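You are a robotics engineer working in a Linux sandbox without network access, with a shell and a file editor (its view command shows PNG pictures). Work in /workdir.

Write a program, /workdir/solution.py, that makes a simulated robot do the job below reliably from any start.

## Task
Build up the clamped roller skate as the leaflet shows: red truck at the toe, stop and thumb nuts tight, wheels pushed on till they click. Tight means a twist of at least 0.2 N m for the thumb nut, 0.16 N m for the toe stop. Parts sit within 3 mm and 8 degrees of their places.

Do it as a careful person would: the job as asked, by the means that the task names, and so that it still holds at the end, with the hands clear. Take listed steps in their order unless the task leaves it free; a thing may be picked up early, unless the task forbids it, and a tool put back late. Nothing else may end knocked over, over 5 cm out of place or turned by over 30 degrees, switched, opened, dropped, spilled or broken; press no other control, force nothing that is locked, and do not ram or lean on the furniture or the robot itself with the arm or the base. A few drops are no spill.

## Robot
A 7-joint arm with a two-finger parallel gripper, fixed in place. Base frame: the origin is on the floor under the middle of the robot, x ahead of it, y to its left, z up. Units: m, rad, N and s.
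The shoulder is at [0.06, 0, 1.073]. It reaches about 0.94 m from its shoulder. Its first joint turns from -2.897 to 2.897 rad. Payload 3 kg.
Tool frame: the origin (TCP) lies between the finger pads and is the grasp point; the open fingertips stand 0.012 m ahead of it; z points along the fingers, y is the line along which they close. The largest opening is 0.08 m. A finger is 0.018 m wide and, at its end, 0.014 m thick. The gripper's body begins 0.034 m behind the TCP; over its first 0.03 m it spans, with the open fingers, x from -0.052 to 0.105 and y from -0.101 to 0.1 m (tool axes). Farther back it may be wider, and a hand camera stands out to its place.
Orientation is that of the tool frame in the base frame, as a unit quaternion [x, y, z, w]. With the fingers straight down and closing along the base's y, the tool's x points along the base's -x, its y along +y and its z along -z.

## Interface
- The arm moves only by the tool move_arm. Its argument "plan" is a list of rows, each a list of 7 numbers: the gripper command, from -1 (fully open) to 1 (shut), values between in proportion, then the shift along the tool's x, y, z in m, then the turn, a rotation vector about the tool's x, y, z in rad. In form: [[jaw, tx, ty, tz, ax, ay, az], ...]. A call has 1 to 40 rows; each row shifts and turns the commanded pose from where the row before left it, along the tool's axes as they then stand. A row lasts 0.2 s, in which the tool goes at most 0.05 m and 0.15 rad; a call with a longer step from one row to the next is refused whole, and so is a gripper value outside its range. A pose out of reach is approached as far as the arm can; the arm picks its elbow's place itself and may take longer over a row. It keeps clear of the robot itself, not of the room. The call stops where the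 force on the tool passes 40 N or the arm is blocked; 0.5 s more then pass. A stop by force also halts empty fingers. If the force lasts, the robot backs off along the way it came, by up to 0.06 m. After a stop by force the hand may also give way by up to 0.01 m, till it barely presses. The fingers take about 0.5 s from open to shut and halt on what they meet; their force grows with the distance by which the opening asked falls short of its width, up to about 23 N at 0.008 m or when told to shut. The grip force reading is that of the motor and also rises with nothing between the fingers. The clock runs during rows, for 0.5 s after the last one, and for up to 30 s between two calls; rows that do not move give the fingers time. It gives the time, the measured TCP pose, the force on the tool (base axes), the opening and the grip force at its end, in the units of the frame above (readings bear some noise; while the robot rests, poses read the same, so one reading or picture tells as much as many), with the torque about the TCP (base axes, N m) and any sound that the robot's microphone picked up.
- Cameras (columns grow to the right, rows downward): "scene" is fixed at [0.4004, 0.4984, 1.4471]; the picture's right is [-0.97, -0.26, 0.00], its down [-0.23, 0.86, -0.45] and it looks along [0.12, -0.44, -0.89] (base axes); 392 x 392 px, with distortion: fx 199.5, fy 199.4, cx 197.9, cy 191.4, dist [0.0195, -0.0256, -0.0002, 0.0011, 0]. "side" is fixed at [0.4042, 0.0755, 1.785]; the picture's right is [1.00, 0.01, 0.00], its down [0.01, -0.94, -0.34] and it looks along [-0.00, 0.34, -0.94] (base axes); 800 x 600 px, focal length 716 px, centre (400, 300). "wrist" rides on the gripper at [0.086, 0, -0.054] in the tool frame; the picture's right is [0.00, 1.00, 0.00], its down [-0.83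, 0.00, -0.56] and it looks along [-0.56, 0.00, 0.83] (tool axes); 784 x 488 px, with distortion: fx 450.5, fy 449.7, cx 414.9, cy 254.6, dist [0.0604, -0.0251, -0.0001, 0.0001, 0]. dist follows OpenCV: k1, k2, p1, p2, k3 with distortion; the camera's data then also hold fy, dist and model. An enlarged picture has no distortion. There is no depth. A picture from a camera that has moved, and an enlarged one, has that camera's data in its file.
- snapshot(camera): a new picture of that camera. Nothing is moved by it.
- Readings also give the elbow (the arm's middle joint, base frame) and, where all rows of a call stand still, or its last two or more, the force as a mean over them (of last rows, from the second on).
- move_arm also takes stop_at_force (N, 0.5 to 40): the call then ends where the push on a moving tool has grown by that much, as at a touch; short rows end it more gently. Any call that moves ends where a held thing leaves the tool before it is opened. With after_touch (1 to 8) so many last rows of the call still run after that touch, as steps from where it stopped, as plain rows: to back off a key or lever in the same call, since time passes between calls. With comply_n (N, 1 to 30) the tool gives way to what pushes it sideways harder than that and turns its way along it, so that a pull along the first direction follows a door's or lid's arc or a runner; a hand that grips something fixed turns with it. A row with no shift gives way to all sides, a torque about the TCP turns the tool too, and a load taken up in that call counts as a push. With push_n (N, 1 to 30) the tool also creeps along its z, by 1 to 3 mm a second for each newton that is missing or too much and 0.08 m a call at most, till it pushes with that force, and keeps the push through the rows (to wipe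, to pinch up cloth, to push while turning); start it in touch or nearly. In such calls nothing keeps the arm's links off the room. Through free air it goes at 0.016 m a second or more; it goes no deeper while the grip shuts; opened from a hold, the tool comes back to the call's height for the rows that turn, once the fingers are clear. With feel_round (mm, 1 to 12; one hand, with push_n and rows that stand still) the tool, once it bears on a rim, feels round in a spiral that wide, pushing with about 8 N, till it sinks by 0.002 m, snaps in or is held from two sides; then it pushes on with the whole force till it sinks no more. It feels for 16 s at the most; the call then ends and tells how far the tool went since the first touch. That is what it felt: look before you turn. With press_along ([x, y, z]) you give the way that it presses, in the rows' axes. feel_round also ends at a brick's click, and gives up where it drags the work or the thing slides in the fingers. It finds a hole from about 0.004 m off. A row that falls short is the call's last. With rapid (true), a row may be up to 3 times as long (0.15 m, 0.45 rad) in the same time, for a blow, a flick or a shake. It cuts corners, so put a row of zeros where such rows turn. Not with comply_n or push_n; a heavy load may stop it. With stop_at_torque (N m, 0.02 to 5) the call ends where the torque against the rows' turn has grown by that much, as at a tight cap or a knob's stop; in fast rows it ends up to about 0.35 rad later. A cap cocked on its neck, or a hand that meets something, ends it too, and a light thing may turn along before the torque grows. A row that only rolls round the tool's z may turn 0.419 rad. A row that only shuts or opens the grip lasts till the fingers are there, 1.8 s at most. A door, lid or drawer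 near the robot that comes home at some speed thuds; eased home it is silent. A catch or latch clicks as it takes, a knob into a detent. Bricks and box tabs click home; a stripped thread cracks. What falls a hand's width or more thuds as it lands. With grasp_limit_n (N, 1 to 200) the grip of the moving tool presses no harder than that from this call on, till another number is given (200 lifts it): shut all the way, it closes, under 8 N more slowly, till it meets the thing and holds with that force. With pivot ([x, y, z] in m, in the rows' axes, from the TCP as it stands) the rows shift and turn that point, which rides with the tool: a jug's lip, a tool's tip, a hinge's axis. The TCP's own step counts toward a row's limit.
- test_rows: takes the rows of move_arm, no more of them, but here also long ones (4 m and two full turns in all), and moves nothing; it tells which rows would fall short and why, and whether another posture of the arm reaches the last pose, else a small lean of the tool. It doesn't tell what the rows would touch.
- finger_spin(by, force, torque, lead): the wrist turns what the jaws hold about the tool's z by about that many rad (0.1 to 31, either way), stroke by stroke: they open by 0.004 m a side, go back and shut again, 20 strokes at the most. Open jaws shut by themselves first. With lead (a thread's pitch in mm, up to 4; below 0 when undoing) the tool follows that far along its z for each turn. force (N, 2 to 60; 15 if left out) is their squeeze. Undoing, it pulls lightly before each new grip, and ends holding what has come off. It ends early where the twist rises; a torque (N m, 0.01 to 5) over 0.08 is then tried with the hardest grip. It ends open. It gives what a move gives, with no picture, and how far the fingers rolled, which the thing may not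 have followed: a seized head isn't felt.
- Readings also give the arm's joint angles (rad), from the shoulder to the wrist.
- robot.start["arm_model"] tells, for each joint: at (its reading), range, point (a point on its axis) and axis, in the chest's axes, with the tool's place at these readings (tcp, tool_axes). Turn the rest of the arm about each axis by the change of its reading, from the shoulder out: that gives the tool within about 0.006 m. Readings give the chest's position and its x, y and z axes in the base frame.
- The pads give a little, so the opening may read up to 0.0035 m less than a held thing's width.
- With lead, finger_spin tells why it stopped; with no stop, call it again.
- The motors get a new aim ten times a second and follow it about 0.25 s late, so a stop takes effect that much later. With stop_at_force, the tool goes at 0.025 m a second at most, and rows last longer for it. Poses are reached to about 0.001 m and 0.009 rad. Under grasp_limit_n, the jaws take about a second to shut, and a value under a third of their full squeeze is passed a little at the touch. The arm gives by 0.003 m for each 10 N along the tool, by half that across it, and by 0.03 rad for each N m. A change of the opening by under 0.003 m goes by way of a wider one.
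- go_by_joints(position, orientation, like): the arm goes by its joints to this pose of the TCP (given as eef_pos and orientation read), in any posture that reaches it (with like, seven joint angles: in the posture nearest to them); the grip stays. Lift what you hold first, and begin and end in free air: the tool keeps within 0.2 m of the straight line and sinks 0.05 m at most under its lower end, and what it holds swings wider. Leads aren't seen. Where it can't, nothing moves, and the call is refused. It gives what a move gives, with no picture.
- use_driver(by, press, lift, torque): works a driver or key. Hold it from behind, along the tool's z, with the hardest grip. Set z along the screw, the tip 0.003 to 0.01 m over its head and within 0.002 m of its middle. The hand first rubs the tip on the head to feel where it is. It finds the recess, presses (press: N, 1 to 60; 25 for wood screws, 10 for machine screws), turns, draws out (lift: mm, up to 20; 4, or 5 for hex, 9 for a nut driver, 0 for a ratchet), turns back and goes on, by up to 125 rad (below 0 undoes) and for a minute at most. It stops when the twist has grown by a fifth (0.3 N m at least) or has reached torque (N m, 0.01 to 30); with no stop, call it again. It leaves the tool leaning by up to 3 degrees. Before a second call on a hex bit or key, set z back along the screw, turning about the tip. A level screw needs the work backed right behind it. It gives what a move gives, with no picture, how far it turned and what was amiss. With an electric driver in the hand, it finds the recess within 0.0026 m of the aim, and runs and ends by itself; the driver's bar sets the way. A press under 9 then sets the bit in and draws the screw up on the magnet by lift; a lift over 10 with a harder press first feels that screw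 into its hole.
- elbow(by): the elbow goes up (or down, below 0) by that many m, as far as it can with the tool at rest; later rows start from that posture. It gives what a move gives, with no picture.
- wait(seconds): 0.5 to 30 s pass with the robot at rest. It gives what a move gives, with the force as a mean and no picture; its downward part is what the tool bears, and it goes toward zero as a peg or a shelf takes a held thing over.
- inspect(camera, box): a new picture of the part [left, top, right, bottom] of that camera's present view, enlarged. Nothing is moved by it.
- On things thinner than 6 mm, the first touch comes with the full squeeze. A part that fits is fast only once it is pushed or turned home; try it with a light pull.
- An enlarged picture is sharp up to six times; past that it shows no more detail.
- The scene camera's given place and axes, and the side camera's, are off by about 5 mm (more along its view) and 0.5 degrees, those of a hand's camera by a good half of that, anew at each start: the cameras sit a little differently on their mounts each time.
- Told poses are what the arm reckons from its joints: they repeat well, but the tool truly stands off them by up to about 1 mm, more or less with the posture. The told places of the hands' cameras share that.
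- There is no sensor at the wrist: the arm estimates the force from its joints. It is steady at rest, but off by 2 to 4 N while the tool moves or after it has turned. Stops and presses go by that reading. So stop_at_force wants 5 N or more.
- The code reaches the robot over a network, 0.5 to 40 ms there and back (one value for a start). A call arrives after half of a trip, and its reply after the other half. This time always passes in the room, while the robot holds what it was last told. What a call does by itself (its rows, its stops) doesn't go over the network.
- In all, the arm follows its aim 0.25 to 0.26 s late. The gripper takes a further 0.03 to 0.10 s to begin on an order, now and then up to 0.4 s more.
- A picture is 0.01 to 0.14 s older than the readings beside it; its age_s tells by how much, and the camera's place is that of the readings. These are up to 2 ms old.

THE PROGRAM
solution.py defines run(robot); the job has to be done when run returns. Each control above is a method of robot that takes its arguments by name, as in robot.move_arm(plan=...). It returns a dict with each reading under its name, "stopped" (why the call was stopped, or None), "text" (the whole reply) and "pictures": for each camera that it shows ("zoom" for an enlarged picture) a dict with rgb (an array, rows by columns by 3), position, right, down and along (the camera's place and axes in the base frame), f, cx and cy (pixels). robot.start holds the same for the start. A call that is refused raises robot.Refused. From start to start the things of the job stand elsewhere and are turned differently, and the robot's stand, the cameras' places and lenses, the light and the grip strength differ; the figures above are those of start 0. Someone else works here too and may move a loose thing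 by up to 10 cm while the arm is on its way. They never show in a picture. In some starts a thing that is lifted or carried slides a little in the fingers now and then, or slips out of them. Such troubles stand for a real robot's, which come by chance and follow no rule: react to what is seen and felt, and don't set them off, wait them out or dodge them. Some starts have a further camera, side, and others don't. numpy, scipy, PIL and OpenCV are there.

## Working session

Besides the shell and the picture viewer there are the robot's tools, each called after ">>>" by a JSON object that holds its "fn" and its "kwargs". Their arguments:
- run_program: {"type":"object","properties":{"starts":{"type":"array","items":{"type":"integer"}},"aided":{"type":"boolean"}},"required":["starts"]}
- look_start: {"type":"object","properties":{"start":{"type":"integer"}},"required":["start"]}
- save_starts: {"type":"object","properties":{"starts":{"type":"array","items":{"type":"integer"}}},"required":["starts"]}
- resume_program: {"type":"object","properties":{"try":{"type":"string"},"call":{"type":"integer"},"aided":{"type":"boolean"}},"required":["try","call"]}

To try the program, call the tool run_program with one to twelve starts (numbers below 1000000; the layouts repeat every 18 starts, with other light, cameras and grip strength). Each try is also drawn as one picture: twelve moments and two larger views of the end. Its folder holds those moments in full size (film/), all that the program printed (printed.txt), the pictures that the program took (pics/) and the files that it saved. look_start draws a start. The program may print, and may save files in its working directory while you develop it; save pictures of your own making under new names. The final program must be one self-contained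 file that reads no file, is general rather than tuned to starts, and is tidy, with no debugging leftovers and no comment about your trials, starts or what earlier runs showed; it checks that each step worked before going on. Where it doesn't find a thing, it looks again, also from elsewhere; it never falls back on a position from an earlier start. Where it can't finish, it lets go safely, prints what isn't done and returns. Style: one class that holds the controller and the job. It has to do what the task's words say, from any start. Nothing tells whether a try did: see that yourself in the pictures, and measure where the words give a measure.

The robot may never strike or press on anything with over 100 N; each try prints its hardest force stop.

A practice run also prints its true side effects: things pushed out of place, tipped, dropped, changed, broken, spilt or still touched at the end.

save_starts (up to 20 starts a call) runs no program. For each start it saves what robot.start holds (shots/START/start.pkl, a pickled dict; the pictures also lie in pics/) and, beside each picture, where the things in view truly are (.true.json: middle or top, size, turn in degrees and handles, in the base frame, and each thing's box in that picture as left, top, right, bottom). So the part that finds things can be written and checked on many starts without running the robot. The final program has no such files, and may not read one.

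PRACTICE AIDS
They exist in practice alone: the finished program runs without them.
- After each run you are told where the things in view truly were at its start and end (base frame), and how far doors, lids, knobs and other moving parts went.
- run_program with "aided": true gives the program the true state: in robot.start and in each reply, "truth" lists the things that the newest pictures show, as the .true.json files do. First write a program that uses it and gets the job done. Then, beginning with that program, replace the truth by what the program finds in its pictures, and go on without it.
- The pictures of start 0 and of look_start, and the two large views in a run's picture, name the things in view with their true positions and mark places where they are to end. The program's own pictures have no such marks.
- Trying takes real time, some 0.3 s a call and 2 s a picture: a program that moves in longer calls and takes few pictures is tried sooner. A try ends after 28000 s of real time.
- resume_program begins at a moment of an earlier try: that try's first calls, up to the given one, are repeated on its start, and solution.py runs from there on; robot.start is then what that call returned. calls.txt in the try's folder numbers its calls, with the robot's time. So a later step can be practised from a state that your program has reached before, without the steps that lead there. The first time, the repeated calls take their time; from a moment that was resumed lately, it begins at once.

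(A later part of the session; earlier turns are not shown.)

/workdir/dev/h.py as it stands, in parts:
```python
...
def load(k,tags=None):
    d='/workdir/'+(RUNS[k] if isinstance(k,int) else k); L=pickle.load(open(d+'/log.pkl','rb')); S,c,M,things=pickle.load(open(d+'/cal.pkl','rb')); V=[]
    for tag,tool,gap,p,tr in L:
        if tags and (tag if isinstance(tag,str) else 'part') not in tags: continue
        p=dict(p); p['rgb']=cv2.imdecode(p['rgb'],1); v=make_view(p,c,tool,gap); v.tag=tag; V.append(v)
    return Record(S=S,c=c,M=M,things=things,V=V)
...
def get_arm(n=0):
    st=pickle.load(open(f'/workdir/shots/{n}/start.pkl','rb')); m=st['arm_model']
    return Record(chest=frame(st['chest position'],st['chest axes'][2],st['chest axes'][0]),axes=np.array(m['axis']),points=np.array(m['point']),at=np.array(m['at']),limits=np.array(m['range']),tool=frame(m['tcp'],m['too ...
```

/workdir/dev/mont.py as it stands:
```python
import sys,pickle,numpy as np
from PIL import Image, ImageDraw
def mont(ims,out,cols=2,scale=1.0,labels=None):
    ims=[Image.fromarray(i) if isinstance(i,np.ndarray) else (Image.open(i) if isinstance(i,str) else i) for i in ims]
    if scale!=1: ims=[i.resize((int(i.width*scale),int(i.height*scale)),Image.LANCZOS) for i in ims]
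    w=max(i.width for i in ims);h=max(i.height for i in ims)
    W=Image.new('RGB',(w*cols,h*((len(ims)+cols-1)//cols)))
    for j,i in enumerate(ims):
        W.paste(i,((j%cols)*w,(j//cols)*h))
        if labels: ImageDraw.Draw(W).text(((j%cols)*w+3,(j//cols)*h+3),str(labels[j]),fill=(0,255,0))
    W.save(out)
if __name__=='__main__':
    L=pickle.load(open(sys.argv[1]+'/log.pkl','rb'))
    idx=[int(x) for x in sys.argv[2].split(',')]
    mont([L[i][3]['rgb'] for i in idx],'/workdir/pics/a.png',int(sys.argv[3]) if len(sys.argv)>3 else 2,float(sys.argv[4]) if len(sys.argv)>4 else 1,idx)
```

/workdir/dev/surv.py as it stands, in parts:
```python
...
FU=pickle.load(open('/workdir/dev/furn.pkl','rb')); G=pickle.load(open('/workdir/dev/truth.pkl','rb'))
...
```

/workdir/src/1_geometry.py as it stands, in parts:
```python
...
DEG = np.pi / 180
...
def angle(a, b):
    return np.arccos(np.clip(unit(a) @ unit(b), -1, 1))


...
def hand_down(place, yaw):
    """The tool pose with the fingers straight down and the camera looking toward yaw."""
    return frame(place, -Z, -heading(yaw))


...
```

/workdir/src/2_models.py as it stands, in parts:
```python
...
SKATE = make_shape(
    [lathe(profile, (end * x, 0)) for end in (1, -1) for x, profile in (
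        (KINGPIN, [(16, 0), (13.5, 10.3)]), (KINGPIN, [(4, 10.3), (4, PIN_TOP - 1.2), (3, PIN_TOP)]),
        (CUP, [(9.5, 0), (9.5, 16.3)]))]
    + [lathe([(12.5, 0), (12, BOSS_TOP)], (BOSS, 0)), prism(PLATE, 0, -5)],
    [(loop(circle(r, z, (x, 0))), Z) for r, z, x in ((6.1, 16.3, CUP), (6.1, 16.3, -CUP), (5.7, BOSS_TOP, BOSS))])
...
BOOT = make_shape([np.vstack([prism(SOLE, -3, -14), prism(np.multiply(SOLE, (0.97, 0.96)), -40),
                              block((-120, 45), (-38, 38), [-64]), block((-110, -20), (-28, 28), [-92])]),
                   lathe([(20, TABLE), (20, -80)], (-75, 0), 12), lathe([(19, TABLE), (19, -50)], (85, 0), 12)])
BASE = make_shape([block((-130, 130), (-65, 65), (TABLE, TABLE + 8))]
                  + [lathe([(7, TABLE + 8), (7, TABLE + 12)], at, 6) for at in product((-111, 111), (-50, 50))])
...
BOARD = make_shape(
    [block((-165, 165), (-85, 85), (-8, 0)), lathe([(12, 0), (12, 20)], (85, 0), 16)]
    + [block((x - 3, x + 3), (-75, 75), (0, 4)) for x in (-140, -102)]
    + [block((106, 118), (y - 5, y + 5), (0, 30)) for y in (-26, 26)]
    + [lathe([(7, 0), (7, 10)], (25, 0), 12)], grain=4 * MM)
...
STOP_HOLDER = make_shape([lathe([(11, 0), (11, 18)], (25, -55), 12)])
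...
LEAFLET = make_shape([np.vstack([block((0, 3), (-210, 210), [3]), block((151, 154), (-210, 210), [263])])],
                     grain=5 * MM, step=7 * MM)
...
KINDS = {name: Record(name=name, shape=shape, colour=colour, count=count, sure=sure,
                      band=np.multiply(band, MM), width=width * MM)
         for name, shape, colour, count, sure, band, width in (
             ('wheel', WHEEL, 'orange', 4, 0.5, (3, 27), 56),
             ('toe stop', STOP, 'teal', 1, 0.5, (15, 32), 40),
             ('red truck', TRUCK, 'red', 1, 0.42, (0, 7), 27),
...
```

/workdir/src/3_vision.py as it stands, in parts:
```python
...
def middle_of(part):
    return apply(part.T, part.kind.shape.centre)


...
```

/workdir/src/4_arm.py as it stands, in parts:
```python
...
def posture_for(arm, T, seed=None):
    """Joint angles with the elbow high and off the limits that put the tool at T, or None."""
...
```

```bash
cd /workdir; cat src/4_arm.py src/5_plan.py
```

```text
# ---------------------------------------------------------------------------------------- the arm

def forward(arm, q):
    """The tool's pose, its Jacobian and the joints' places at the joint angles q."""
    T, axes, places = arm.chest, [], []
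    for axis, point, change in zip(arm.axes, arm.points, q - arm.at):
        axes.append(T[:3, :3] @ axis)
        places.append(apply(T, point))
        link = turned(axis * change)
        link[:3, 3] = point - link[:3, :3] @ point
        T = T @ link
    T, axes, places = T @ arm.tool, np.array(axes), np.array(places)
    return T, np.vstack([cross(axes, T[:3, 3] - places).T, axes.T]), places


def posture_for(arm, T, seed=None):
    """Joint angles with the elbow high and off the limits that put the tool at T, or None."""
    low, high = arm.limits.T + [[0.06], [-0.06]]
    high[1], low[3] = 1.45, 0.62
    q = seed
    if seed is None:
        toward = T[:3, 3] - 0.2 * T[:3, 2] - apply(arm.chest, arm.points[0])
        swing, middle = np.arctan2(toward[1], toward[0]), arm.limits[6].mean()
        roll = swing - np.arctan2(T[0, 1] + T[1, 0], T[0, 0] - T[1, 1]) + np.pi
        q = np.array([swing, 0.3, 0, 1.9, 0, 1, (roll - middle + np.pi) % (2 * np.pi) - np.pi + middle])
    q, free = np.clip(q, low, high), np.array([1, 1, 0.05, 1, 1, 1, 1])
    for _ in range(30):
        now, J, _ = forward(arm, q)
        miss = np.r_[T[:3, 3] - now[:3, 3], rotvec_of(T @ inv(now))]
        if abs(miss).max() < 1e-3:
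            return q if abs(q[2]) < 1.1 else None
        weight = free
        for _ in range(2):
            step = weight * (J.T @ np.linalg.solve((J * weight) @ J.T + 1e-4 * np.eye(6), miss))
            weight = free * ~(((q <= low) & (step < 0)) | ((q >= high) & (step > 0)))
        q = np.clip(q + step / max(1, abs(step).max() / 0.4), low, high)
    return None



# -------------------------------------------------------------------------------- grips and routes

# How far the pieces of the hand and of its two fingers must keep from things, and had better keep.
NEEDED = np.array([1.5] * 6 + [0, 0.7] * 2) * MM
WANTED = np.array([10] * 6 + [4, 6] * 2) * MM
TRAVEL = 140 * MM


def make_solid(corners):
    """Convex pieces, given by their corners, in the form that clearances takes."""
    planes = [np.unique(ConvexHull(points).equations.round(5), axis=0) for points in corners]
    return Record(planes=np.float32(np.vstack(planes)), faces=np.cumsum([0] + [len(p) for p in planes[:-1]]),
                  corners=np.vstack(corners), pieces=np.cumsum([0] + [len(c) for c in corners[:-1]]))


@lru_cache(None)
def hand_solid(narrow, wide):
    """The room that the hand takes while its fingers go between two openings, in whole mm."""
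    finger = [np.vstack([piece.corners + Y * gap / 2 * MM for gap in (narrow, wide)]) for piece in FINGER.pieces]
    return make_solid([piece.corners for piece in HAND.pieces] + finger + [corners * [1, -1, 1] for corners in finger])


def hand_between(narrow, wide):
    return hand_solid(round(narrow / MM), round(wide / MM))


def make_room(things, floor=-1.0, travel=0.0, places=()):
    """The skins of the things from the lowest point up, with the heights of the bench and of travel.
    Away from the places where the hand works, they are thinned out."""
    points = np.vstack([apply(T, shape.skin) for shape, T in things]).astype(np.float32)
    keep = np.random.default_rng(0).random(len(points)) < (0.2 if len(places) else 1)
    for place in places:
        keep |= length(points - np.float32(place)) < 0.14
    points = points[keep & (points[:, 2] > floor + MM)]
    return Record(points=points[np.argsort(points[:, 2])].T.copy(), floor=floor, travel=travel)


def clearances(room, T, solid):
    """How far each piece of the solid, standing at T, is from the room's things, up to 10 mm."""
    low = np.minimum.reduceat(solid.corners @ T[2, :3] + T[2, 3], solid.pieces)
    points = room.points[:, np.searchsorted(room.points[2], np.float32(low.min() - 10 * MM)):]
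    points = np.float32(T[:3, :3].T) @ (points - np.float32(T[:3, 3:]))
    near = (points > np.float32(solid.corners.min(0)[:, None] - 0.01)) & (points < np.float32(solid.corners.max(0)[:, None] + 0.01))
    outside = solid.planes[:, :3] @ points[:, near[0] & near[1] & near[2]] + solid.planes[:, 3:]
    gaps = [part.max(0).min(initial=10 * MM) for part in np.split(outside, solid.faces[1:])]
    return np.minimum(gaps, low - room.floor)


def crowding(gaps):
    """What it costs to have the hand that near to things."""
    return (1 - gaps.clip(0) / WANTED).clip(0) ** 3 @ (WANTED / (4 * MM)) + ((NEEDED - gaps).clip(0) / MM).max()


def between(A, B, step):
    n = int(length(B[:3, 3] - A[:3, 3]) / step) + 1
    return [pose((B[:3, 3] - A[:3, 3]) * k / n) @ A for k in range(1, n + 1)]


def raised(room, T, shape=None, held=None):
    """The pose T, lifted till the hand and the held shape are at the height of travel."""
    low = apply(T, hand_between(0, 0.08).corners)[:, 2].min()
    if shape is not None:
        low = min(low, apply(T @ held, shape.corners)[:, 2].min())
    return pose(Z * max(0, room.travel - low)) @ T


def reachable(arm, room, route):
    """Whether the arm reaches all poses of the route in one posture, with its wrist clear."""
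    q = None
    for T in route[::-1]:
        q = posture_for(arm, T, q)
        if q is None:
            return False
        elbow, wrist, _, flange = forward(arm, q)[2][3:]
        for centre in (wrist + (elbow - wrist) / 4, wrist, flange + (flange - T[:3, 3]) * 1.1):
            points = room.points[:, np.searchsorted(room.points[2], centre[2] - 0.07):]
            if centre[2] < room.floor + 0.1 or (length(points.T - centre) < 0.07).any():
                return False
    return True


def cheapest(options, *stages, bound=np.inf):
    """About the cheapest of the options that passes all stages, or None. An option is a record with
    its least cost. A stage is a function that works out more of the option and gives its new cost,
    paired with how many options it may be spent on."""
    heap = sorted((option.cost, k, 0, option) for k, option in enumerate(options) if option.cost < bound)
    left = [count for _, count in stages]
    while heap:
        _, k, stage, option = heapq.heappop(heap)
        if stage == len(stages):
            return option
        if all(left[stage:]):
            left[stage] -= 1
            option.cost = stages[stage][0](option)
            if option.cost < bound:
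                heapq.heappush(heap, (0.8 * option.cost - 0.15 * (stage + 1), k, stage + 1, option))
    return None


def lean_cost(lean):
    return (lean / (45 * DEG)) ** 2


def awkwardness(T, before):
    """What it costs to lean the hand as in T and to turn it there from the pose before."""
    return lean_cost(math.acos(np.clip(-T[2, 2], -1, 1))) + 0.08 * (1 - T[:3, 0] @ before[:3, 0])


PAD = pose(Z * 3.25 * MM)
BESIDE_RING, BESIDE_HANGER = (make_room([(make_shape(pieces + PIVOT), np.eye(4))]) for pieces in (HANGER, RING))


def grip_across(kind, spin, pitch, lift, side):
    """A grip across a part's axis (degrees and mm). held is the part's pose in the tool's frame."""
    held = PAD @ turned(Y * (pitch + 180) * DEG) @ pose([side * MM, 0, -kind.band.mean() - lift * MM], Z * spin * DEG)
    line = held[:3, 3] - PAD[:3, 3] + np.linspace(*kind.band, 49)[:, None] * held[:3, 2]
    size, margin = kind.band[1] - kind.band[0], 8.75 * MM - np.maximum(abs(line[:, 0]), abs(line[:, 2]))
    share = ramp(margin, 0, MM).mean() * size / min(size, 14 * MM)
    cost = 2 * max(0, 1 - share) ** 2 + 40 * max(0, 0.33 - share) + (abs(lift) + 5 * abs(side)) / 50
    return Record(held=held, width=kind.width, beside=BESIDE_RING if kind.shape is TRUCK else None,
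                  cost=cost + min(abs(pitch), 30) / 100 + 2.5 * (kind.shape is TRUCK))


def grip_on_hanger(kind, end, pitch, depth, along, roll):
    """A grip on a truck's hanger (degrees and mm)."""
    held = (pose(Z * depth * MM, Y * pitch * DEG) @ turned(X * (roll + 180) * DEG) @ turned(Z * end * DEG)
            @ pose(np.array([-27, -along, -18]) * MM))
    width = np.interp(abs(along) - 8, (0, 20, 40, 40.1), (16.3, 15.6, 12.3, 8)) * MM
    cost = abs(along) / 15 - 1 + abs(pitch) / 40 + ((depth - 4) / 4) ** 4 + max(0, abs(pitch) - 25, abs(along) - 54)
    return Record(held=held, width=width, beside=BESIDE_HANGER, cost=cost - 0.1 * np.sign(apply(held, kind.shape.centre)[0]))


def first_grips(kind):
    """Grips to start a search from: a function, its arguments, and the steps in which they may change."""
    truck = kind.shape is TRUCK
    grips = [(grip_across, values, (0 if truck else 8, 8, 2, 2))
             for values in product(range(0, 360, 180 if truck else 15), range(-180, 180, 15), (0, 6), [0])]
    if truck:
        grips += [(grip_on_hanger, values, (0, 8, 1, 4, 6))
                  for values in product((90, -90), (-20, 0, 20), [5], (-28, -18, 18, 28), range(-180, 180, 12))]
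    return grips


def least_lean(shape, T, grip):
    """The least cost of the hand's lean when it has that grip on a part at T."""
    if shape is TRUCK:
        return lean_cost(angle(-T[2, :3], grip.held[2, :3]))
    return lean_cost(angle(T[:3, 2], Z) - angle(grip.held[:3, 2], -Z))


def plan_move(arm, room, part, seat, before, bound):
    """A grip on the part with the routes that pick it up and set it on the seat, or None."""
    shape = part.kind.shape

    def sketch(make, values, steps):
        grip, play = make(part.kind, *values[:-1]), values[-1]
        T, lean = part.T @ inv(grip.held), least_lean(shape, seat.poses[0], grip)
        cost = grip.cost + awkwardness(T, before) + lean + (1 - min(play, 7) / 7) ** 2 * 3 + 9 * max(0, 2 - play, play - 8)
        return Record(make=make, values=values, steps=steps, grip=grip, T=T, lean=lean, cost=cost, part=part, seat=seat,
                      gap=min(0.08, grip.width + 2 * play * MM))

    def gauge(move, weight=0.4):
        hand = hand_between(move.grip.width, move.gap)
        move.gaps = clearances(room, move.T, hand)
        if move.grip.beside:
            move.gaps = np.minimum(move.gaps, clearances(move.grip.beside, inv(move.grip.held), hand) + MM)
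        move.total = move.cost + crowding(move.gaps) + 2 * ((NEEDED - move.gaps).clip(0) / MM).max()
        return move.cost + weight * crowding(move.gaps)

    def improve(move):
        best, dice = move, np.random.default_rng(0)
        for k in range(40 if move.total < 1.5 else 160):
            change = dice.normal(0, 1, len(move.steps)) * (dice.random(len(move.steps)) < 0.4) * 0.985 ** k
            other = sketch(move.make, best.values + change * move.steps, move.steps)
            if other.cost < best.total and change.any() and gauge(other) and other.total < best.total:
                best = other
        vars(move).update(vars(best))
        return best.total if (best.gaps > NEEDED - 0.2 * MM).all() else np.inf

    def find_put(move):
        move.put = plan_set(arm, room, shape, move.grip, seat, move.T, bound - move.cost + move.lean)
        return move.cost + move.put.cost - move.lean if move.put else np.inf

    def find_route(move):
        hand, load = hand_between(move.grip.width, move.gap), make_solid([piece.corners for piece in shape.pieces])
        least = np.minimum(move.gaps - 0.5 * MM, NEEDED + 2 * MM)
        for back, rise in product(np.array([45, 80, 130, 200]) * MM, (14 * MM, 3 * MM)):
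            near, up = move.T @ pose(-Z * back), pose(Z * rise)
            top = raised(room, up @ near, shape, move.grip.held)
            move.way_in, move.way_out = [top, near, move.T], [up @ move.T, up @ near, top]
            way = between(up @ move.T, up @ near, 10 * MM) + between(up @ near, top, 12 * MM)
            if (all((clearances(room, T, hand) > least).all() for T in [up @ move.T, *way, *between(move.T, near, 10 * MM)])
                    and all(clearances(room, T @ move.grip.held, load).min() > -MM for T in way[::2])):
                return move.cost + 2 * back if reachable(arm, room, move.way_in) else np.inf
        return np.inf

    def in_reach(move):
        return move.cost if posture_for(arm, move.T) is not None else np.inf

    options = [sketch(make, np.array([*values, 7.0]), np.array([*steps, 2])) for make, values, steps in first_grips(part.kind)]
    return cheapest([move for move in options if move.T[2, 2] < -0.45], (gauge, 800), (in_reach, 200), (improve, 30),
                    (find_route, 20), (find_put, 20), bound=bound)


def plan_set(arm, room, shape, grip, seat, before, bound=np.inf):
    """The route by which the hand brings the held part from the height of travel to the seat."""
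    hand = hand_between(grip.width, grip.width + 9 * MM)

    def find_drop(put):
        while put.drop <= seat.drop:
            gaps = clearances(room, pose(seat.off * put.drop) @ put.T, hand)
            if (gaps > NEEDED + MM).all():
                return put.cost + crowding(gaps) / 5 + 30 * put.drop
            put.drop += (NEEDED + 2 * MM - gaps).max()
        return np.inf

    def find_route(put):
        start, end = (pose(seat.off * way) @ put.T for way in (seat.entry + 7 * MM, put.drop))
        put.route = [raised(room, start, shape, grip.held), start, end]
        way = between(end, start, 10 * MM) + between(start, put.route[0], 15 * MM)
        free = reachable(arm, room, put.route) and all((clearances(room, T, hand) > NEEDED + MM).all() for T in way)
        return put.cost if free else np.inf

    poses = [P @ inv(grip.held) for P in seat.poses]
    return cheapest([Record(cost=awkwardness(T, before), T=T, drop=0.0) for T in poses if T[2, 2] < 0.05],
                    (find_drop, 100), (find_route, 24), bound=bound)


def make_seat(T, entry, host=None, drop=0.0, free=True):
    """A place for a part at T, which it enters along -z over the length entry. It may fall the last
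    drop of that way, and is free to be turned round its axis."""
    return Record(poses=[T @ turned(Z * spin * DEG) for spin in range(0, 360 if free else 1, 15)],
                  off=T[:3, 2], entry=entry, drop=drop, host=host)


def aimed(mount, point, yaw, slant, far):
    """The tool pose in which the camera sees the point from that far, with the hand slanted."""
    T = hand_down((0, 0, 0), yaw) @ turned(-Y * slant)
    return pose(point - apply(T @ mount, unit([0, -0.12, 1]) * far)) @ T


def plan_view(arm, room, mount, screens, points, before, earlier):
    """A tool pose at the height of travel that shows the points from another side than the earlier eyes."""
    centre, options = points.mean(0), []
    for yaw, slant in product(np.arange(0, 360, 20) * DEG, np.array([-20, 0, 12, 24]) * DEG):
        T = aimed(mount, centre, yaw, slant, 0.17)
        ray = (T @ mount)[:3, 3] - centre
        T = pose(ray / ray[2] * (raised(room, T) - T)[2, 3]) @ T
        alike = sum(max(0, 1 - angle(ray, eye - centre) / (55 * DEG)) ** 2 for eye in earlier)
        options.append(Record(cost=2 * awkwardness(T, before) + 10 * alike + 0.5 * (slant < 0), T=T, eye=(T @ mount)[:3, 3]))
    return cheapest(
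        options, (lambda view: view.cost + 12 * np.any([hides(*s, points, view.eye) for s in screens], 0).mean(), 100),
        (lambda view: np.inf if posture_for(arm, view.T) is None else view.cost, 100))
```

```bash
cd /workdir; cat src/6_job.py dev/h.py dev/ptest.py dev/surv.py dev/par.sh
```

```text
# ---------------------------------------------------------------------------------------- the job

class SkateBuilder:
    """The controller and the job. A step that goes wrong raises RuntimeError and is tried again."""

    def __init__(self, robot):
        start, model = robot.start, robot.start['arm_model']
        self.robot, self.jaw, self.correction = robot, -1.0, np.eye(4)
        self.arm = Record(chest=frame(start['chest position'], start['chest axes'][2], start['chest axes'][0]),
                          tool=frame(model['tcp'], model['tool_axes'][2], model['tool_axes'][0]),
                          axes=np.array(model['axis']), points=np.array(model['point']),
                          at=np.array(model['at']), limits=np.array(model['range']))
        self.note(start)
        self.lens = make_view(start['pictures']['wrist'], self.correction, self.tool, self.gap)
        self.mount = inv(self.tool) @ self.lens.told
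        self.skate = self.boards = self.gains = self.floor = self.held = None
        self.fixed, self.loose, self.fitted = [], [], []

    # ------------------------------------------------------------------------------ the controller

    def note(self, reply):
        """Keeps the readings of a reply, and tells whether its call ran to the end."""
        self.reply, self.gap = reply, reply['finger_gap']
        self.tool = pose(reply['eef_pos'], Rotation.from_quat(reply['orientation']).as_rotvec())
        return not reply['stopped']

    def move(self, T, step=20 * MM, **options):
        """Moves the tool straight to T, and tells whether nothing stopped it."""
        shift, turn = T[:3, 3] - self.tool[:3, 3], rotvec_of(inv(self.tool) @ T)
        n = min(40, int(max(length(shift) / step, length(turn) / 0.08)) + 1)
        rows = [np.r_[self.jaw, shift / n @ (self.tool @ turned(turn * k / n))[:3, :3], turn / n] for k in range(n)]
        return self.note(self.robot.move_arm(plan=np.array(rows).tolist(), **options))

    def follow(self, *route):
        for T in route:
            if not self.move(T):
                raise RuntimeError(self.reply['stopped'])

    def settle(self, T):
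        """Works the tool to T as exactly as the arm allows."""
        for _ in range(3):
            if length(T[:3, 3] - self.tool[:3, 3]) > 0.4 * MM or length(rotvec_of(inv(self.tool) @ T)) > 0.012:
                self.follow(T)

    def hop(self, T, then=None):
        """Goes by the joints to T, in a posture that also suits the pose then."""
        q = posture_for(self.arm, T, None if then is None else posture_for(self.arm, then))
        if q is None:
            return False
        try:
            done = self.note(self.robot.go_by_joints(
                position=T[:3, 3].tolist(), orientation=Rotation.from_matrix(T[:3, :3]).as_quat().tolist(), like=q.tolist()))
        except self.robot.Refused:
            return False
        if not done:
            raise RuntimeError(self.reply['stopped'])
        return True

    def open_to(self, gap):
        self.jaw = float(np.clip(1 - gap / 0.04, -1, 1))
        self.note(self.robot.move_arm(plan=[[self.jaw, 0, 0, 0, 0, 0, 0]]))

    def look(self, points=None):
        """A view of the wrist camera, enlarged round the points if there are any."""
        if points is None:
            picture = self.robot.snapshot(camera='wrist')['pictures']['wrist']
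        else:
            self.lens.T = self.tool @ self.mount @ self.correction
            uv = project(self.lens, points)
            low = (uv.min(0) - 8).clip(0, self.lens.size - 40)
            high = np.clip(uv.max(0) + 8, low + 40, self.lens.size)
            picture = self.robot.inspect(camera='wrist', box=[int(v) for v in (*low, *high)])['pictures']['zoom']
        return make_view(picture, self.correction, self.tool, self.gap)

    # --------------------------------------------------------------------------------- looking round

    def find_skate(self):
        """Finds the skate, and calibrates the camera on it and on the pads."""
        for reach, yaw in product((0.42, 0.55, 0.3), (0.45, -0.4, 1.3, -1.2)):
            if not self.hop(hand_down(heading(yaw) * reach + Z * 1.15, yaw)):
                continue
            view = self.look()
            self.correction = pose(shift_by_pads(view))
            view.T = view.told @ self.correction
            where = pose(heading(yaw) * (reach + 0.2) + Z * PLATE_HEIGHT)
            poses = search_flat([view], OUTLINE, where, 0.33, np.arange(0, 360, 3) * DEG, 3 * MM)
            fits = [guess(T @ pose(Z * z * MM), 5, (0, 0, 3)) for T in poses[:2] for z in (-4, 1, 6)]
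            fit = best_fit(SKATE, fits, [view], [6, 4, 3, 2])
            if fit.score > 0.36 and self.measure_skate(fit.T):
                return
        raise RuntimeError('the skate was not found')

    def measure_skate(self, rough):
        views, pads, yaw = [], [], np.arctan2(rough[1, 0], rough[0, 0])
        for turn, slant, far in ((0, 0, 0.3), (90, 0, 0.22), (90, 21, 0.28), (-90, -34, 0.22), (-90, 6, 0.22)):
            if self.hop(aimed(self.mount, apply(rough, Z * 20 * MM), yaw + turn * DEG, slant * DEG, far)):
                views.append(self.look(apply(rough, SKATE.corners)))
                pads = pads or [self.look(apply(self.tool, lines.reshape(-1, 3))) for lines in np.split(PAD_LINES, 2)]
        if len(views) < 3:
            return False
        T = search_flat(views, OUTLINE, rough, 0.03, np.arange(-8, 9) * DEG, 1.5 * MM)[0]
        T = best_fit(SKATE, [guess(T @ pose(Z * z * MM), 5, (0, 0, 3)) for z in (-6, -2, 2)], views, [4, 3, 2]).T
        self.skate, self.correction = calibrate(views + pads, T, self.correction)
        self.floor = self.skate[2, 3] + TABLE * MM
        return best_fit(SKATE, [guess(self.skate, 0, 0)], views, [1.5]).score > 0.3
import os; os.environ['OMP_NUM_THREADS']='1'; os.environ['OPENBLAS_NUM_THREADS']='1'
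import sys,pickle,glob,time; sys.path.insert(0,'/workdir/dev')
from mont import mont
for f in sorted(glob.glob('/workdir/src/[1-9]*.py')): exec(compile(open(f).read(),f,'exec'))
cv2.setNumThreads(1); np.set_printoptions(suppress=True,linewidth=200,precision=3)
def draw(v,shape,T,step=0.001,col=(0,255,0),img=None,r=10):
    img=v.rgb.copy() if img is None else img
    sh=Record(**{**vars(shape),'grain':step}); P,_=contour(sh,apply(inv(T),v.T[:3,3]))
    for u in project(v,apply(T,P)):
        if abs(u).max()<5000: cv2.circle(img,(int(u[0]*16),int(u[1]*16)),r,col,-1,cv2.LINE_AA,4)
    return img
RUNS=['runs/010_start0']+[f'runs/011_start{1800+k}' for k in range(1,10)]+[f'runs/012_start{1800+k}' for k in range(10,18)]
def load(k,tags=None):
    d='/workdir/'+(RUNS[k] if isinstance(k,int) else k); L=pickle.load(open(d+'/log.pkl','rb')); S,c,M,things=pickle.load(open(d+'/cal.pkl','rb')); V=[]
    for tag,tool,gap,p,tr in L:
        if tags and (tag if isinstance(tag,str) else 'part') not in tags: continue
        p=dict(p); p['rgb']=cv2.imdecode(p['rgb'],1); v=make_view(p,c,tool,gap); v.tag=tag; V.append(v)
    return Record(S=S,c=c,M=M,things=things,V=V)
def ortho(V,F,xs,ys,cell):
    g=np.stack(np.meshgrid(np.arange(*xs,cell),np.arange(*ys,cell)[::-1],[0.]),-1)[:,:,0]*MM; P=apply(F,g); out=[]
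    for v in V:
        uv=project(v,P); im=sample(v.rgb,uv).astype(np.float32); im[~inside(v,uv)|(uv[...,1]>385)&(abs(uv[...,0]-415)>170)]=np.nan; out.append(im)
    return out
def get_arm(n=0):
    st=pickle.load(open(f'/workdir/shots/{n}/start.pkl','rb')); m=st['arm_model']
    return Record(chest=frame(st['chest position'],st['chest axes'][2],st['chest axes'][0]),axes=np.array(m['axis']),points=np.array(m['point']),at=np.array(m['at']),limits=np.array(m['range']),tool=frame(m['tcp'],m['tool_axes'][2],m['tool_axes'][0]))
from surv import *
arm=get_arm()
def scene(k):
    D=load(k,['none']); S=D.S; L,R,F=FU[k]
    fixed=[(BOOT,S),(SKATE,S),(BASE,S),(BOARD,L),(BOARD,R),(STOP_HOLDER,R),(LEAFLET,F)]
    parts=[Record(kind=KINDS[n],T=T) for n,T in pickle.load(open(f'/workdir/dev/surv{k}.pkl','rb'))]
    return D,S,fixed,parts
for k in eval(sys.argv[1]):
    D,S,fixed,parts=scene(k); floor=S[2,3]+TABLE*MM; done=[]
    pins=[S@pose(X*e*KINGPIN*MM,Z*np.pi*(e<0)) for e in (1,-1)]
    steps=[('toe stop',make_seat(S@pose(np.array([BOSS,0,BOSS_TOP-3])*MM),3*MM))]
    for n,h,drop in (('washer',10.3,35),('blue cushion',14.3,30),('truck',26.3,0),('yellow cushion',33.3,12),('washer',45.3,5),('thumb nut',57.8,0)):
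        for i,p in enumerate(pins): steps.append((('red truck','silver truck')[i] if n=='truck' else n,make_seat(p@pose(Z*h*MM),(PIN_TOP-h)*MM,drop=drop*MM,free=n!='truck')))
    for p in pins:
        for s in (1,-1): steps.append(('wheel',make_seat(p@frame(np.array([27,40*s,44.3])*MM,Y*s),21*MM)))
    out=f'{k}:'; t0=time.time()
    for n,seat in steps:
        res=[]
        for part in [p for p in parts if p.kind.name==n]:
            if n in ('washer','blue cushion') and part.T[2,2]<0: part.T=part.T@pose(Z*part.kind.band.sum(),Y*np.pi)
            room=make_room(fixed+done+[(p.kind.shape,p.T) for p in parts if p is not part],floor,S[2,3]+TRAVEL,[middle_of(part),seat.poses[0][:3,3]]); t=time.time()
            res.append((part,plan_move(arm,room,part,seat,hand_down(S[:3,3],np.arctan2(S[1,0],S[0,0])),14),time.time()-t))
            if res[-1][1]: break
        part,pl,t=res[-1]; parts=[p for p in parts if p is not part]; done.append((part.kind.shape,seat.poses[0]@pose(-Z*.008*(n in('thumb nut','toe stop')))))
        ps=(apply(inv(S),middle_of(part))*1000).round().astype(int).tolist()
        if not pl: out+=f'\n   {n} NONE at {ps} tilt {angle(part.T[:3,2],Z)/DEG:.0f} {t:.1f}s'
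        elif pl.cost>4 or t>4 or len(res)>1 or len(sys.argv)>2: out+=f'\n   {n} #{len(res)} c{pl.cost:.1f}({pl.put.cost:.1f}) at {ps} tilt {angle(part.T[:3,2],Z)/DEG:.0f} lean {angle(pl.T[:3,2],-Z)/DEG:.0f}/{angle(pl.put.T[:3,2],-Z)/DEG:.0f} {pl.values.round().astype(int).tolist()} gap{pl.gaps[:6].min()*1000:.1f}/{pl.gaps[6:].min()*1000:.1f} drop{pl.put.drop*1000:.0f} {t:.1f}s'
    print(out,f'[{time.time()-t0:.0f}s]',flush=True)
from h import *
FU=pickle.load(open('/workdir/dev/furn.pkl','rb')); G=pickle.load(open('/workdir/dev/truth.pkl','rb'))
NAME={'washer':'washer','blue':'blue cushion','yellow':'yellow cushion','nut':'thumb nut','red':'red truck','silver':'silver truck','wheel':'wheel'}
def masks_for(kind,views,gains,screens,S): return [mask_of(kind,v,gains,screens+[(BASE,S)]*(kind.colour in('black','metal'))) for v in views]
def survey(V,S,fixed,boards):
    gains=white_balance(V); found=[]; floor=S[2,3]+TABLE*MM
    for kind in KINDS.values():
        scr=fixed+[(p.kind.shape,p.T) for p in found]
        masks=masks_for(kind,V,gains,scr,S); sh=kind.shape; size=min(sh.radius,32*MM)
        spots=spots_of(V,masks,S@pose(Z*(TABLE*MM+.8*size)),size)
        found+=find_parts(kind,kind.count,V,masks,scr,floor,homes_of(sh,boards),spots[:kind.count+4])
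    return found
def err(f,k):
    sh=f.kind.shape; best=None
    for kd,T,sc,t in G[k]:
        if NAME[kd]!=f.kind.name: continue
        d=length(apply(T,sh.centre)-apply(f.T,sh.centre))*1000
        a=length(rotvec_of(inv(T)@f.T)) if sh is TRUCK else angle(T[:3,2],f.T[:3,2])
        if sh is WASHER or sh is BARREL or sh is WHEEL: a=min(a,np.pi-a)
        if best is None or d<best[0]: best=(d,a/DEG)
    return best or (-1,-1)
if __name__=='__main__':
  for k in eval(sys.argv[1]):
    D=load(k,['survey']); t=time.time()
    fixed=[(BOOT,D.S),(SKATE,D.S),(LEAFLET,FU[k][2])]
    R=survey(D.V,D.S,fixed,FU[k][:2]); s=f'{k} {time.time()-t:.0f}s n={len(R)}'
    for f in R:
        d,a=err(f,k)
        if d>4 or a>15 or f.score<.35: s+=f" | {f.kind.name[:6]} s{f.score:.2f} e{d:.0f}/{a:.0f}"
        if d<0: s+=f" (stop {angle(f.T[:3,2],Z)/DEG:.0f} z{(f.T[2,3]-.74)*1000:.0f})"
    print(s,flush=True); pickle.dump([(f.kind.name,f.T) for f in R],open(f'/workdir/dev/surv{k}.pkl','wb'))
#!/bin/bash
(timeout 560 python3 $1 "range(0,18,2)" > /tmp/a.txt 2>&1 & timeout 560 python3 $1 "range(1,18,2)" > /tmp/b.txt 2>&1; wait); cat /tmp/a.txt /tmp/b.txt
```

View /workdir/start0/pics/000_side.png

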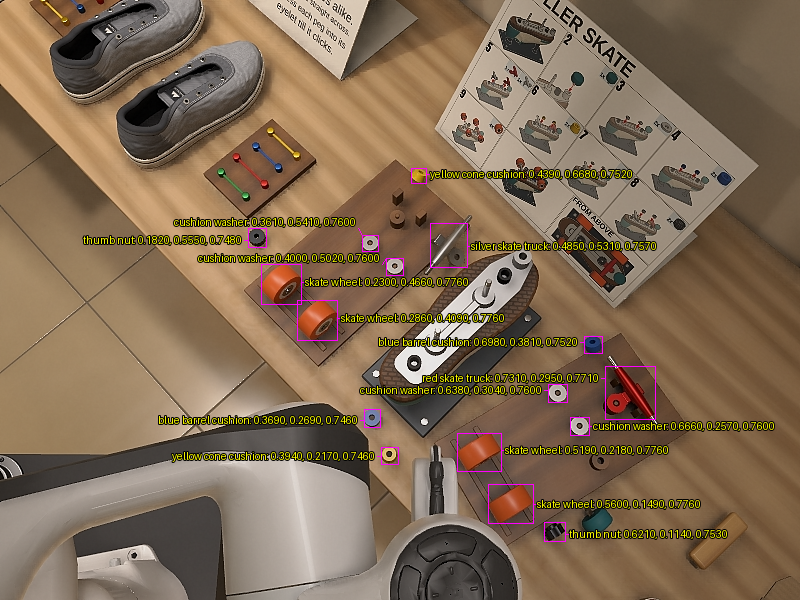

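```bash
cd /workdir; cat dev/probe.py | head -60; cat dev/zfit.py; cat dev/mont.py; ls runs/015_start0 runs/009_start0; cat shots/0/pics/000_side.true.json | head -c 2500
```

```text
def run(robot):
    J=SkateBuilder(robot); J.find_skate(); S=J.skate; yaw=np.arctan2(S[1,0],S[0,0])
    def touch(T0,d,far):
        J.move(pose(Z*.02)@T0,step=.01); J.move(T0,step=.01); J.move(T0)
        ok=J.move(pose(d*far)@T0,step=2*MM,stop_at_force=9); T=J.tool.copy()
        J.move(pose(Z*.02)@T0); return None if ok else (apply(inv(T),pin)*1000).round(1).tolist()
    pin=apply(S,np.array([-KINGPIN,0,PIN_TOP])*MM)
    def at(R,p): return pose(pin-apply(R,np.array(p)*MM))@R
    R=hand_down([0,0,0],yaw+np.pi/2); print(J.hop(at(R,(90,0,90)))); J.open_to(0.0)
    print('cam',[(x,y,touch(at(R,(x,y,-40)),-Z,45*MM)) for x,y in [(x,0) for x in (66,72,78,84,90,96,102,106,110)]+[(92,y) for y in (10,15,20,25,-15,-20,-25)]])
    print('box',[(x,y,touch(at(R,(x,y,-28)),-Z,19*MM)) for x,y in [(30,0),(22,0)]]); J.move(at(R,(22,0,40))); J.move(at(R,(-25,0,40)))
    print('box',[(x,y,touch(at(R,(x,y,-28)),-Z,19*MM)) for x,y in [(-25,0),(-35,0),(-50,0),(-50,15)]])
    J.move(at(R,(-50,0,100)))
    R=hand_down([0,0,0],yaw); print(J.hop(at(R,(0,60,90))))
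    print('palm',[(x,y,touch(at(R,(x,y,-24)),-Z,23*MM)) for x,y in [(0,40),(0,60),(0,80),(0,95),(0,102),(12,60),(18,60)]])
    J.move(at(R,(0,60,100)))
    for t in (25,50):
        R=hand_down([0,0,0],yaw+np.pi/2)@turned(-Y*t*DEG); u=-R[2,:3]*MM*1000
        c=np.array([105,0,-54.]); print(J.hop(at(R,c+u*120)))
        w=np.array([u[2],0,-u[0]])
        print('tilt',t,[touch(at(R,c+w*k+u*18),-Z,45*MM) for k in (-20,-12,-6,0,6,12)])
        J.move(at(R,c+u*120))
from surv import *
KN={'cushion washer':'washer','blue barrel cushion':'blue cushion','yellow cone cushion':'yellow cushion','thumb nut':'thumb nut','red skate truck':'red truck','silver skate truck':'silver truck','skate wheel':'wheel'}
if __name__=='__main__':
  for k in eval(sys.argv[1]):
    D=load(k,['survey','part']); gains=white_balance([v for v in D.V if v.tag=='survey']); out=[]
    fixed=[(BOOT,D.S),(SKATE,D.S),(LEAFLET,FU[k][2])]; tags={}
    for v in D.V:
        if v.tag!='survey': tags.setdefault(str(v.tag),[]).append(v)
    t0=time.time()
    for W in tags.values():
        name,c=W[0].tag; kind=KINDS[KN[name]]; c=np.array(c)+np.random.normal(0,.002,3)
        if any(hides(BOOT,D.S,c[None],v.T[:3,3])[0] for v in W): continue
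        M=masks_for(kind,W,gains,fixed,D.S); t=time.time()
        f=fit_part(kind,c,W,M,fixed,D.S[2,3]+TABLE*MM); f.kind=kind
        out.append((k,kind.name,len(W),f.score,f.colour,*err(f,k),time.time()-t,f.T,str(W[0].tag)))
    pickle.dump(out,open(f'/tmp/z{k}.pkl','wb')); print(k,len(out),round(time.time()-t0),flush=True)
import sys,pickle,numpy as np
from PIL import Image, ImageDraw
def mont(ims,out,cols=2,scale=1.0,labels=None):
    ims=[Image.fromarray(i) if isinstance(i,np.ndarray) else (Image.open(i) if isinstance(i,str) else i) for i in ims]
    if scale!=1: ims=[i.resize((int(i.width*scale),int(i.height*scale)),Image.LANCZOS) for i in ims]
    w=max(i.width for i in ims);h=max(i.height for i in ims)
    W=Image.new('RGB',(w*cols,h*((len(ims)+cols-1)//cols)))
    for j,i in enumerate(ims):
        W.paste(i,((j%cols)*w,(j//cols)*h))
        if labels: ImageDraw.Draw(W).text(((j%cols)*w+3,(j//cols)*h+3),str(labels[j]),fill=(0,255,0))
    W.save(out)
if __name__=='__main__':
    L=pickle.load(open(sys.argv[1]+'/log.pkl','rb'))
    idx=[int(x) for x in sys.argv[2].split(',')]
    mont([L[i][3]['rgb'] for i in idx],'/workdir/pics/a.png',int(sys.argv[3]) if len(sys.argv)>3 else 2,float(sys.argv[4]) if len(sys.argv)>4 else 1,idx)
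runs/009_start0:
cal.pkl
calls.txt
film
film.png
log.pkl
pics
printed.txt
solution.py

runs/015_start0:
calls.txt
film
film.png
pics
printed.txt
solution.py
{"time_s": 0.0, "things": [{"name": "cushion washer", "centre": [0.4, 0.502, 0.76], "size": [0.026, 0.024, 0.004], "yaw": -45.0, "tilt": 0, "foot_top_z": [0.758, 0.762], "box": [386, 258, 403, 275]}, {"name": "blue barrel cushion", "centre": [0.369, 0.269, 0.746], "size": [0.024, 0.023, 0.012], "yaw": 153.0, "tilt": 0, "foot_top_z": [0.74, 0.752], "box": [364, 409, 380, 427]}, {"name": "silver skate truck", "centre": [0.485, 0.531, 0.757], "size": [0.08, 0.058, 0.046], "yaw": 54.0, "tilt": 30, "foot_top_z": [0.723, 0.791], "box": [430, 223, 467, 267]}, {"name": "yellow cone cushion", "centre": [0.439, 0.668, 0.752], "size": [0.024, 0.023, 0.012], "yaw": -169.0, "tilt": 38, "foot_top_z": [0.738, 0.767], "box": [411, 168, 426, 183]}, {"name": "cushion washer", "centre": [0.361, 0.541, 0.76], "size": [0.026, 0.024, 0.004], "yaw": -45.0, "tilt": 0, "foot_top_z": [0.758, 0.762], "box": [362, 235, 378, 251]}, {"name": "cushion washer", "centre": [0.638, 0.304, 0.76], "size": [0.026, 0.024, 0.004], "yaw": -60.0, "tilt": 0, "foot_top_z": [0.758, 0.762], "box": [548, 384, 567, 402]}, {"name": "blue barrel cushion", "centre": [0.698, 0.381, 0.752], "size": [0.024, 0.023, 0.012], "yaw": -86.0, "tilt": 35, "foot_top_z": [0.738, 0.765], "box": [584, 336, 602, 353]}, {"name": "red skate truck", "centre": [0.731, 0.295, 0.771], "size": [0.08, 0.058, 0.046], "yaw": -60.0, "tilt": 0, "foot_top_z": [0.748, 0.794], "box": [605, 366, 655, 419]}, {"name": "yellow cone cushion", "centre": [0.394, 0.217, 0.746], "size": [0.024, 0.023, 0.012], "yaw": -32.0, "tilt": 0, "foot_top_z": [0.74, 0.752], "box": [381, 447, 398, 464]}, {"name": "cushion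 washer", "centre": [0.666, 0.257, 0.76], "size": [0.026, 0.024, 0.004], "yaw": -60.0, "tilt": 0, "foot_top_z": [0.758, 0.762], "box": [570, 417, 589, 435]}, {"name": "thumb nut", "centre": [0.182, 0.555, 0.748], "size": [0.027, 0.026, 0.016], "yaw": -36.0, "tilt": 0, "foot_top_z": [0.74, 0.756], "box": [248, 228, 266, 247]}, {"name": "skate wheel", "centre": [0.23, 0.466, 0.776], "size": [0.056, 0.055, 0.03], "yaw": 45.0, "tilt": 90, "foot_top_z": [0.747, 0.805], "box": [261, 264, 301, 304]}, {"name": "skate wheel", "centre": [0.286, 0.409, 0.776], "size": [0.056, 0.055, 0.03], "yaw": 45.0, "tilt": 90, "foot_top_z": [0.747, 0.805], "box": [297, 300, 337, 340]}, {"name": "thumb nut", "centre": [0.621, 0.114, 0.753], "size": [0.027, 0.026, 0.016], "yaw": 31.0, "tilt": 90, "foot_top_z": [0.736, 0.77], "box": [544, 522, 565, 541]}, {"name": "sk
```

```bash
cd /workdir; cat > dev/pdiag.py <<'E'
from surv import *
arm=get_arm()
print(arm.limits.T, arm.at, arm.points, arm.axes)
def scene(k):
    D=load(k,['none']); S=D.S; L,R,F=FU[k]
    fixed=[(BOOT,S),(SKATE,S),(BASE,S),(BOARD,L),(BOARD,R),(STOP_HOLDER,R),(LEAFLET,F)]
    parts=[Record(kind=KINDS[n],T=T) for n,T in pickle.load(open(f'/workdir/dev/surv{k}.pkl','rb'))]
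    return D,S,fixed,parts
for k in range(18):
    D,S,fixed,parts=scene(k); s=f'{k}: '
    for p in parts:
        c=middle_of(p); r=np.hypot(c[0]-.06,c[1]); yaw=np.arctan2(c[1],c[0]-.06)
        if r>.68 or r<.3: s+=f" {p.kind.name[:6]} r{r:.2f} t{angle(p.T[:3,2],Z)/DEG:.0f} "+''.join('y' if posture_for(arm,hand_down(c+Z*h,yaw)) is not None else 'n' for h in (0,.1,.2,.27))+' |'
    print(s)
E
python3 dev/pdiag.py
```

```text
[[-2.862 -1.728 -2.862  0.105 -2.862 -0.576 -3.648]
 [ 2.862  1.728  2.862  3.037  2.862  3.124  2.077]] [ 0.145 -0.531  0.012  2.549  0.007  1.123  0.152] [[ 0.06   0.     0.   ]
 [ 0.06   0.     0.   ]
 [-0.098 -0.023  0.273]
 [-0.028 -0.012  0.314]
 [ 0.349  0.047  0.223]
 [ 0.349  0.047  0.223]
 [ 0.436  0.06   0.116]] [[ 0.     0.     1.   ]
 [-0.144  0.99   0.   ]
 [-0.501 -0.073  0.862]
 [-0.155  0.988 -0.006]
 [ 0.891  0.137 -0.432]
 [-0.152  0.988  0.   ]
 [ 0.     0.    -1.   ]]
0:  red tr r0.73 t1 yyyy | blue c r0.75 t36 yyyy | yellow r0.77 t38 yyyy | silver r0.68 t30 yyyy |
1:  yellow r0.72 t2 yyyy |
2:  red tr r0.74 t11 yyyy | blue c r0.70 t3 yyyy | thumb  r0.69 t1 yyyy | silver r0.79 t20 yyyn | washer r0.73 t2 yyyy | washer r0.75 t1 yyyy |
3:  red tr r0.72 t29 yyyy | blue c r0.82 t1 nnnn | yellow r0.70 t6 yyyy | thumb  r0.77 t2 yyyy | silver r0.77 t30 yyyy | washer r0.72 t1 yyyy | washer r0.75 t2 yyyy |
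4:  wheel r0.73 t90 yyyy | toe st r0.85 t4 nnnn | red tr r0.83 t0 nnnn | blue c r0.78 t5 yyyy | yellow r0.69 t1 yyyy | thumb  r0.79 t37 yyyn | silver r0.73 t40 yyyy | washer r0.78 t2 yyyy | washer r0.74 t2 yyyy |
5:  toe st r0.69 t5 yyyy | red tr r0.71 t0 yyyy | yellow r0.71 t3 yyyy | silver r0.70 t30 yyyy |
6:  toe st r0.78 t94 yyyy | red tr r0.76 t1 yyyy | blue c r0.71 t179 yyyy | blue c r0.72 t2 yyyy | yellow r0.75 t1 yyyy | thumb  r0.81 t3 nnnn | washer r0.69 t1 yyyy |
7:  toe st r0.73 t4 yyyy | red tr r0.69 t0 yyyy | blue c r0.73 t3 yyyy | silver r0.74 t22 yyyy |
8:  yellow r0.73 t2 yyyy | silver r0.73 t22 yyyy |
9:  toe st r0.82 t4 nnnn | red tr r0.70 t30 yyyy | yellow r0.77 t1 yyyy | thumb  r0.77 t2 yyyy | silver r0.78 t21 yyyy | washer r0.68 t2 yyyy |
10:  toe st r0.82 t89 nnnn | red tr r0.78 t23 yyyy | blue c r0.71 t3 yyyy | washer r0.69 t2 yyyy | washer r0.72 t2 yyyy |
11:  toe st r0.74 t175 yyyy | red tr r0.69 t29 yyyy | blue c r0.72 t4 yyyy | silver r0.68 t20 yyyy |
12:  toe st r0.73 t4 yyyy | red tr r0.75 t30 yyyy | blue c r0.71 t1 yyyy |
13:  red tr r0.69 t30 yyyy | blue c r0.68 t139 yyyy | silver r0.70 t1 yyyy |
14:  toe st r0.74 t4 yyyy | red tr r0.72 t0 yyyy | blue c r0.73 t1 yyyy | yellow r0.85 t0 nnnn | silver r0.71 t22 yyyy |
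15:  wheel r0.70 t90 yyyy | toe st r0.86 t5 nnnn | red tr r0.81 t1 nnnn | yellow r0.78 t0 yyyy | yellow r0.77 t1 yyyy | thumb  r0.83 t2 nnnn | silver r0.73 t21 yyyy | washer r0.71 t2 yyyy | washer r0.75 t2 yyyy |
16:  toe st r0.86 t4 nnnn | red tr r0.82 t0 nnnn | blue c r0.80 t36 yyyn | yellow r0.83 t0 nnnn | thumb  r0.76 t2 yyyy | thumb  r0.76 t2 yyyy | silver r0.72 t1 yyyy | washer r0.73 t1 yyyy | washer r0.76 t1 yyyy |
17:  toe st r0.81 t4 nnnn | red tr r0.73 t22 yyyy | thumb  r0.73 t36 yyyy | washer r0.72 t2 yyyy |
```

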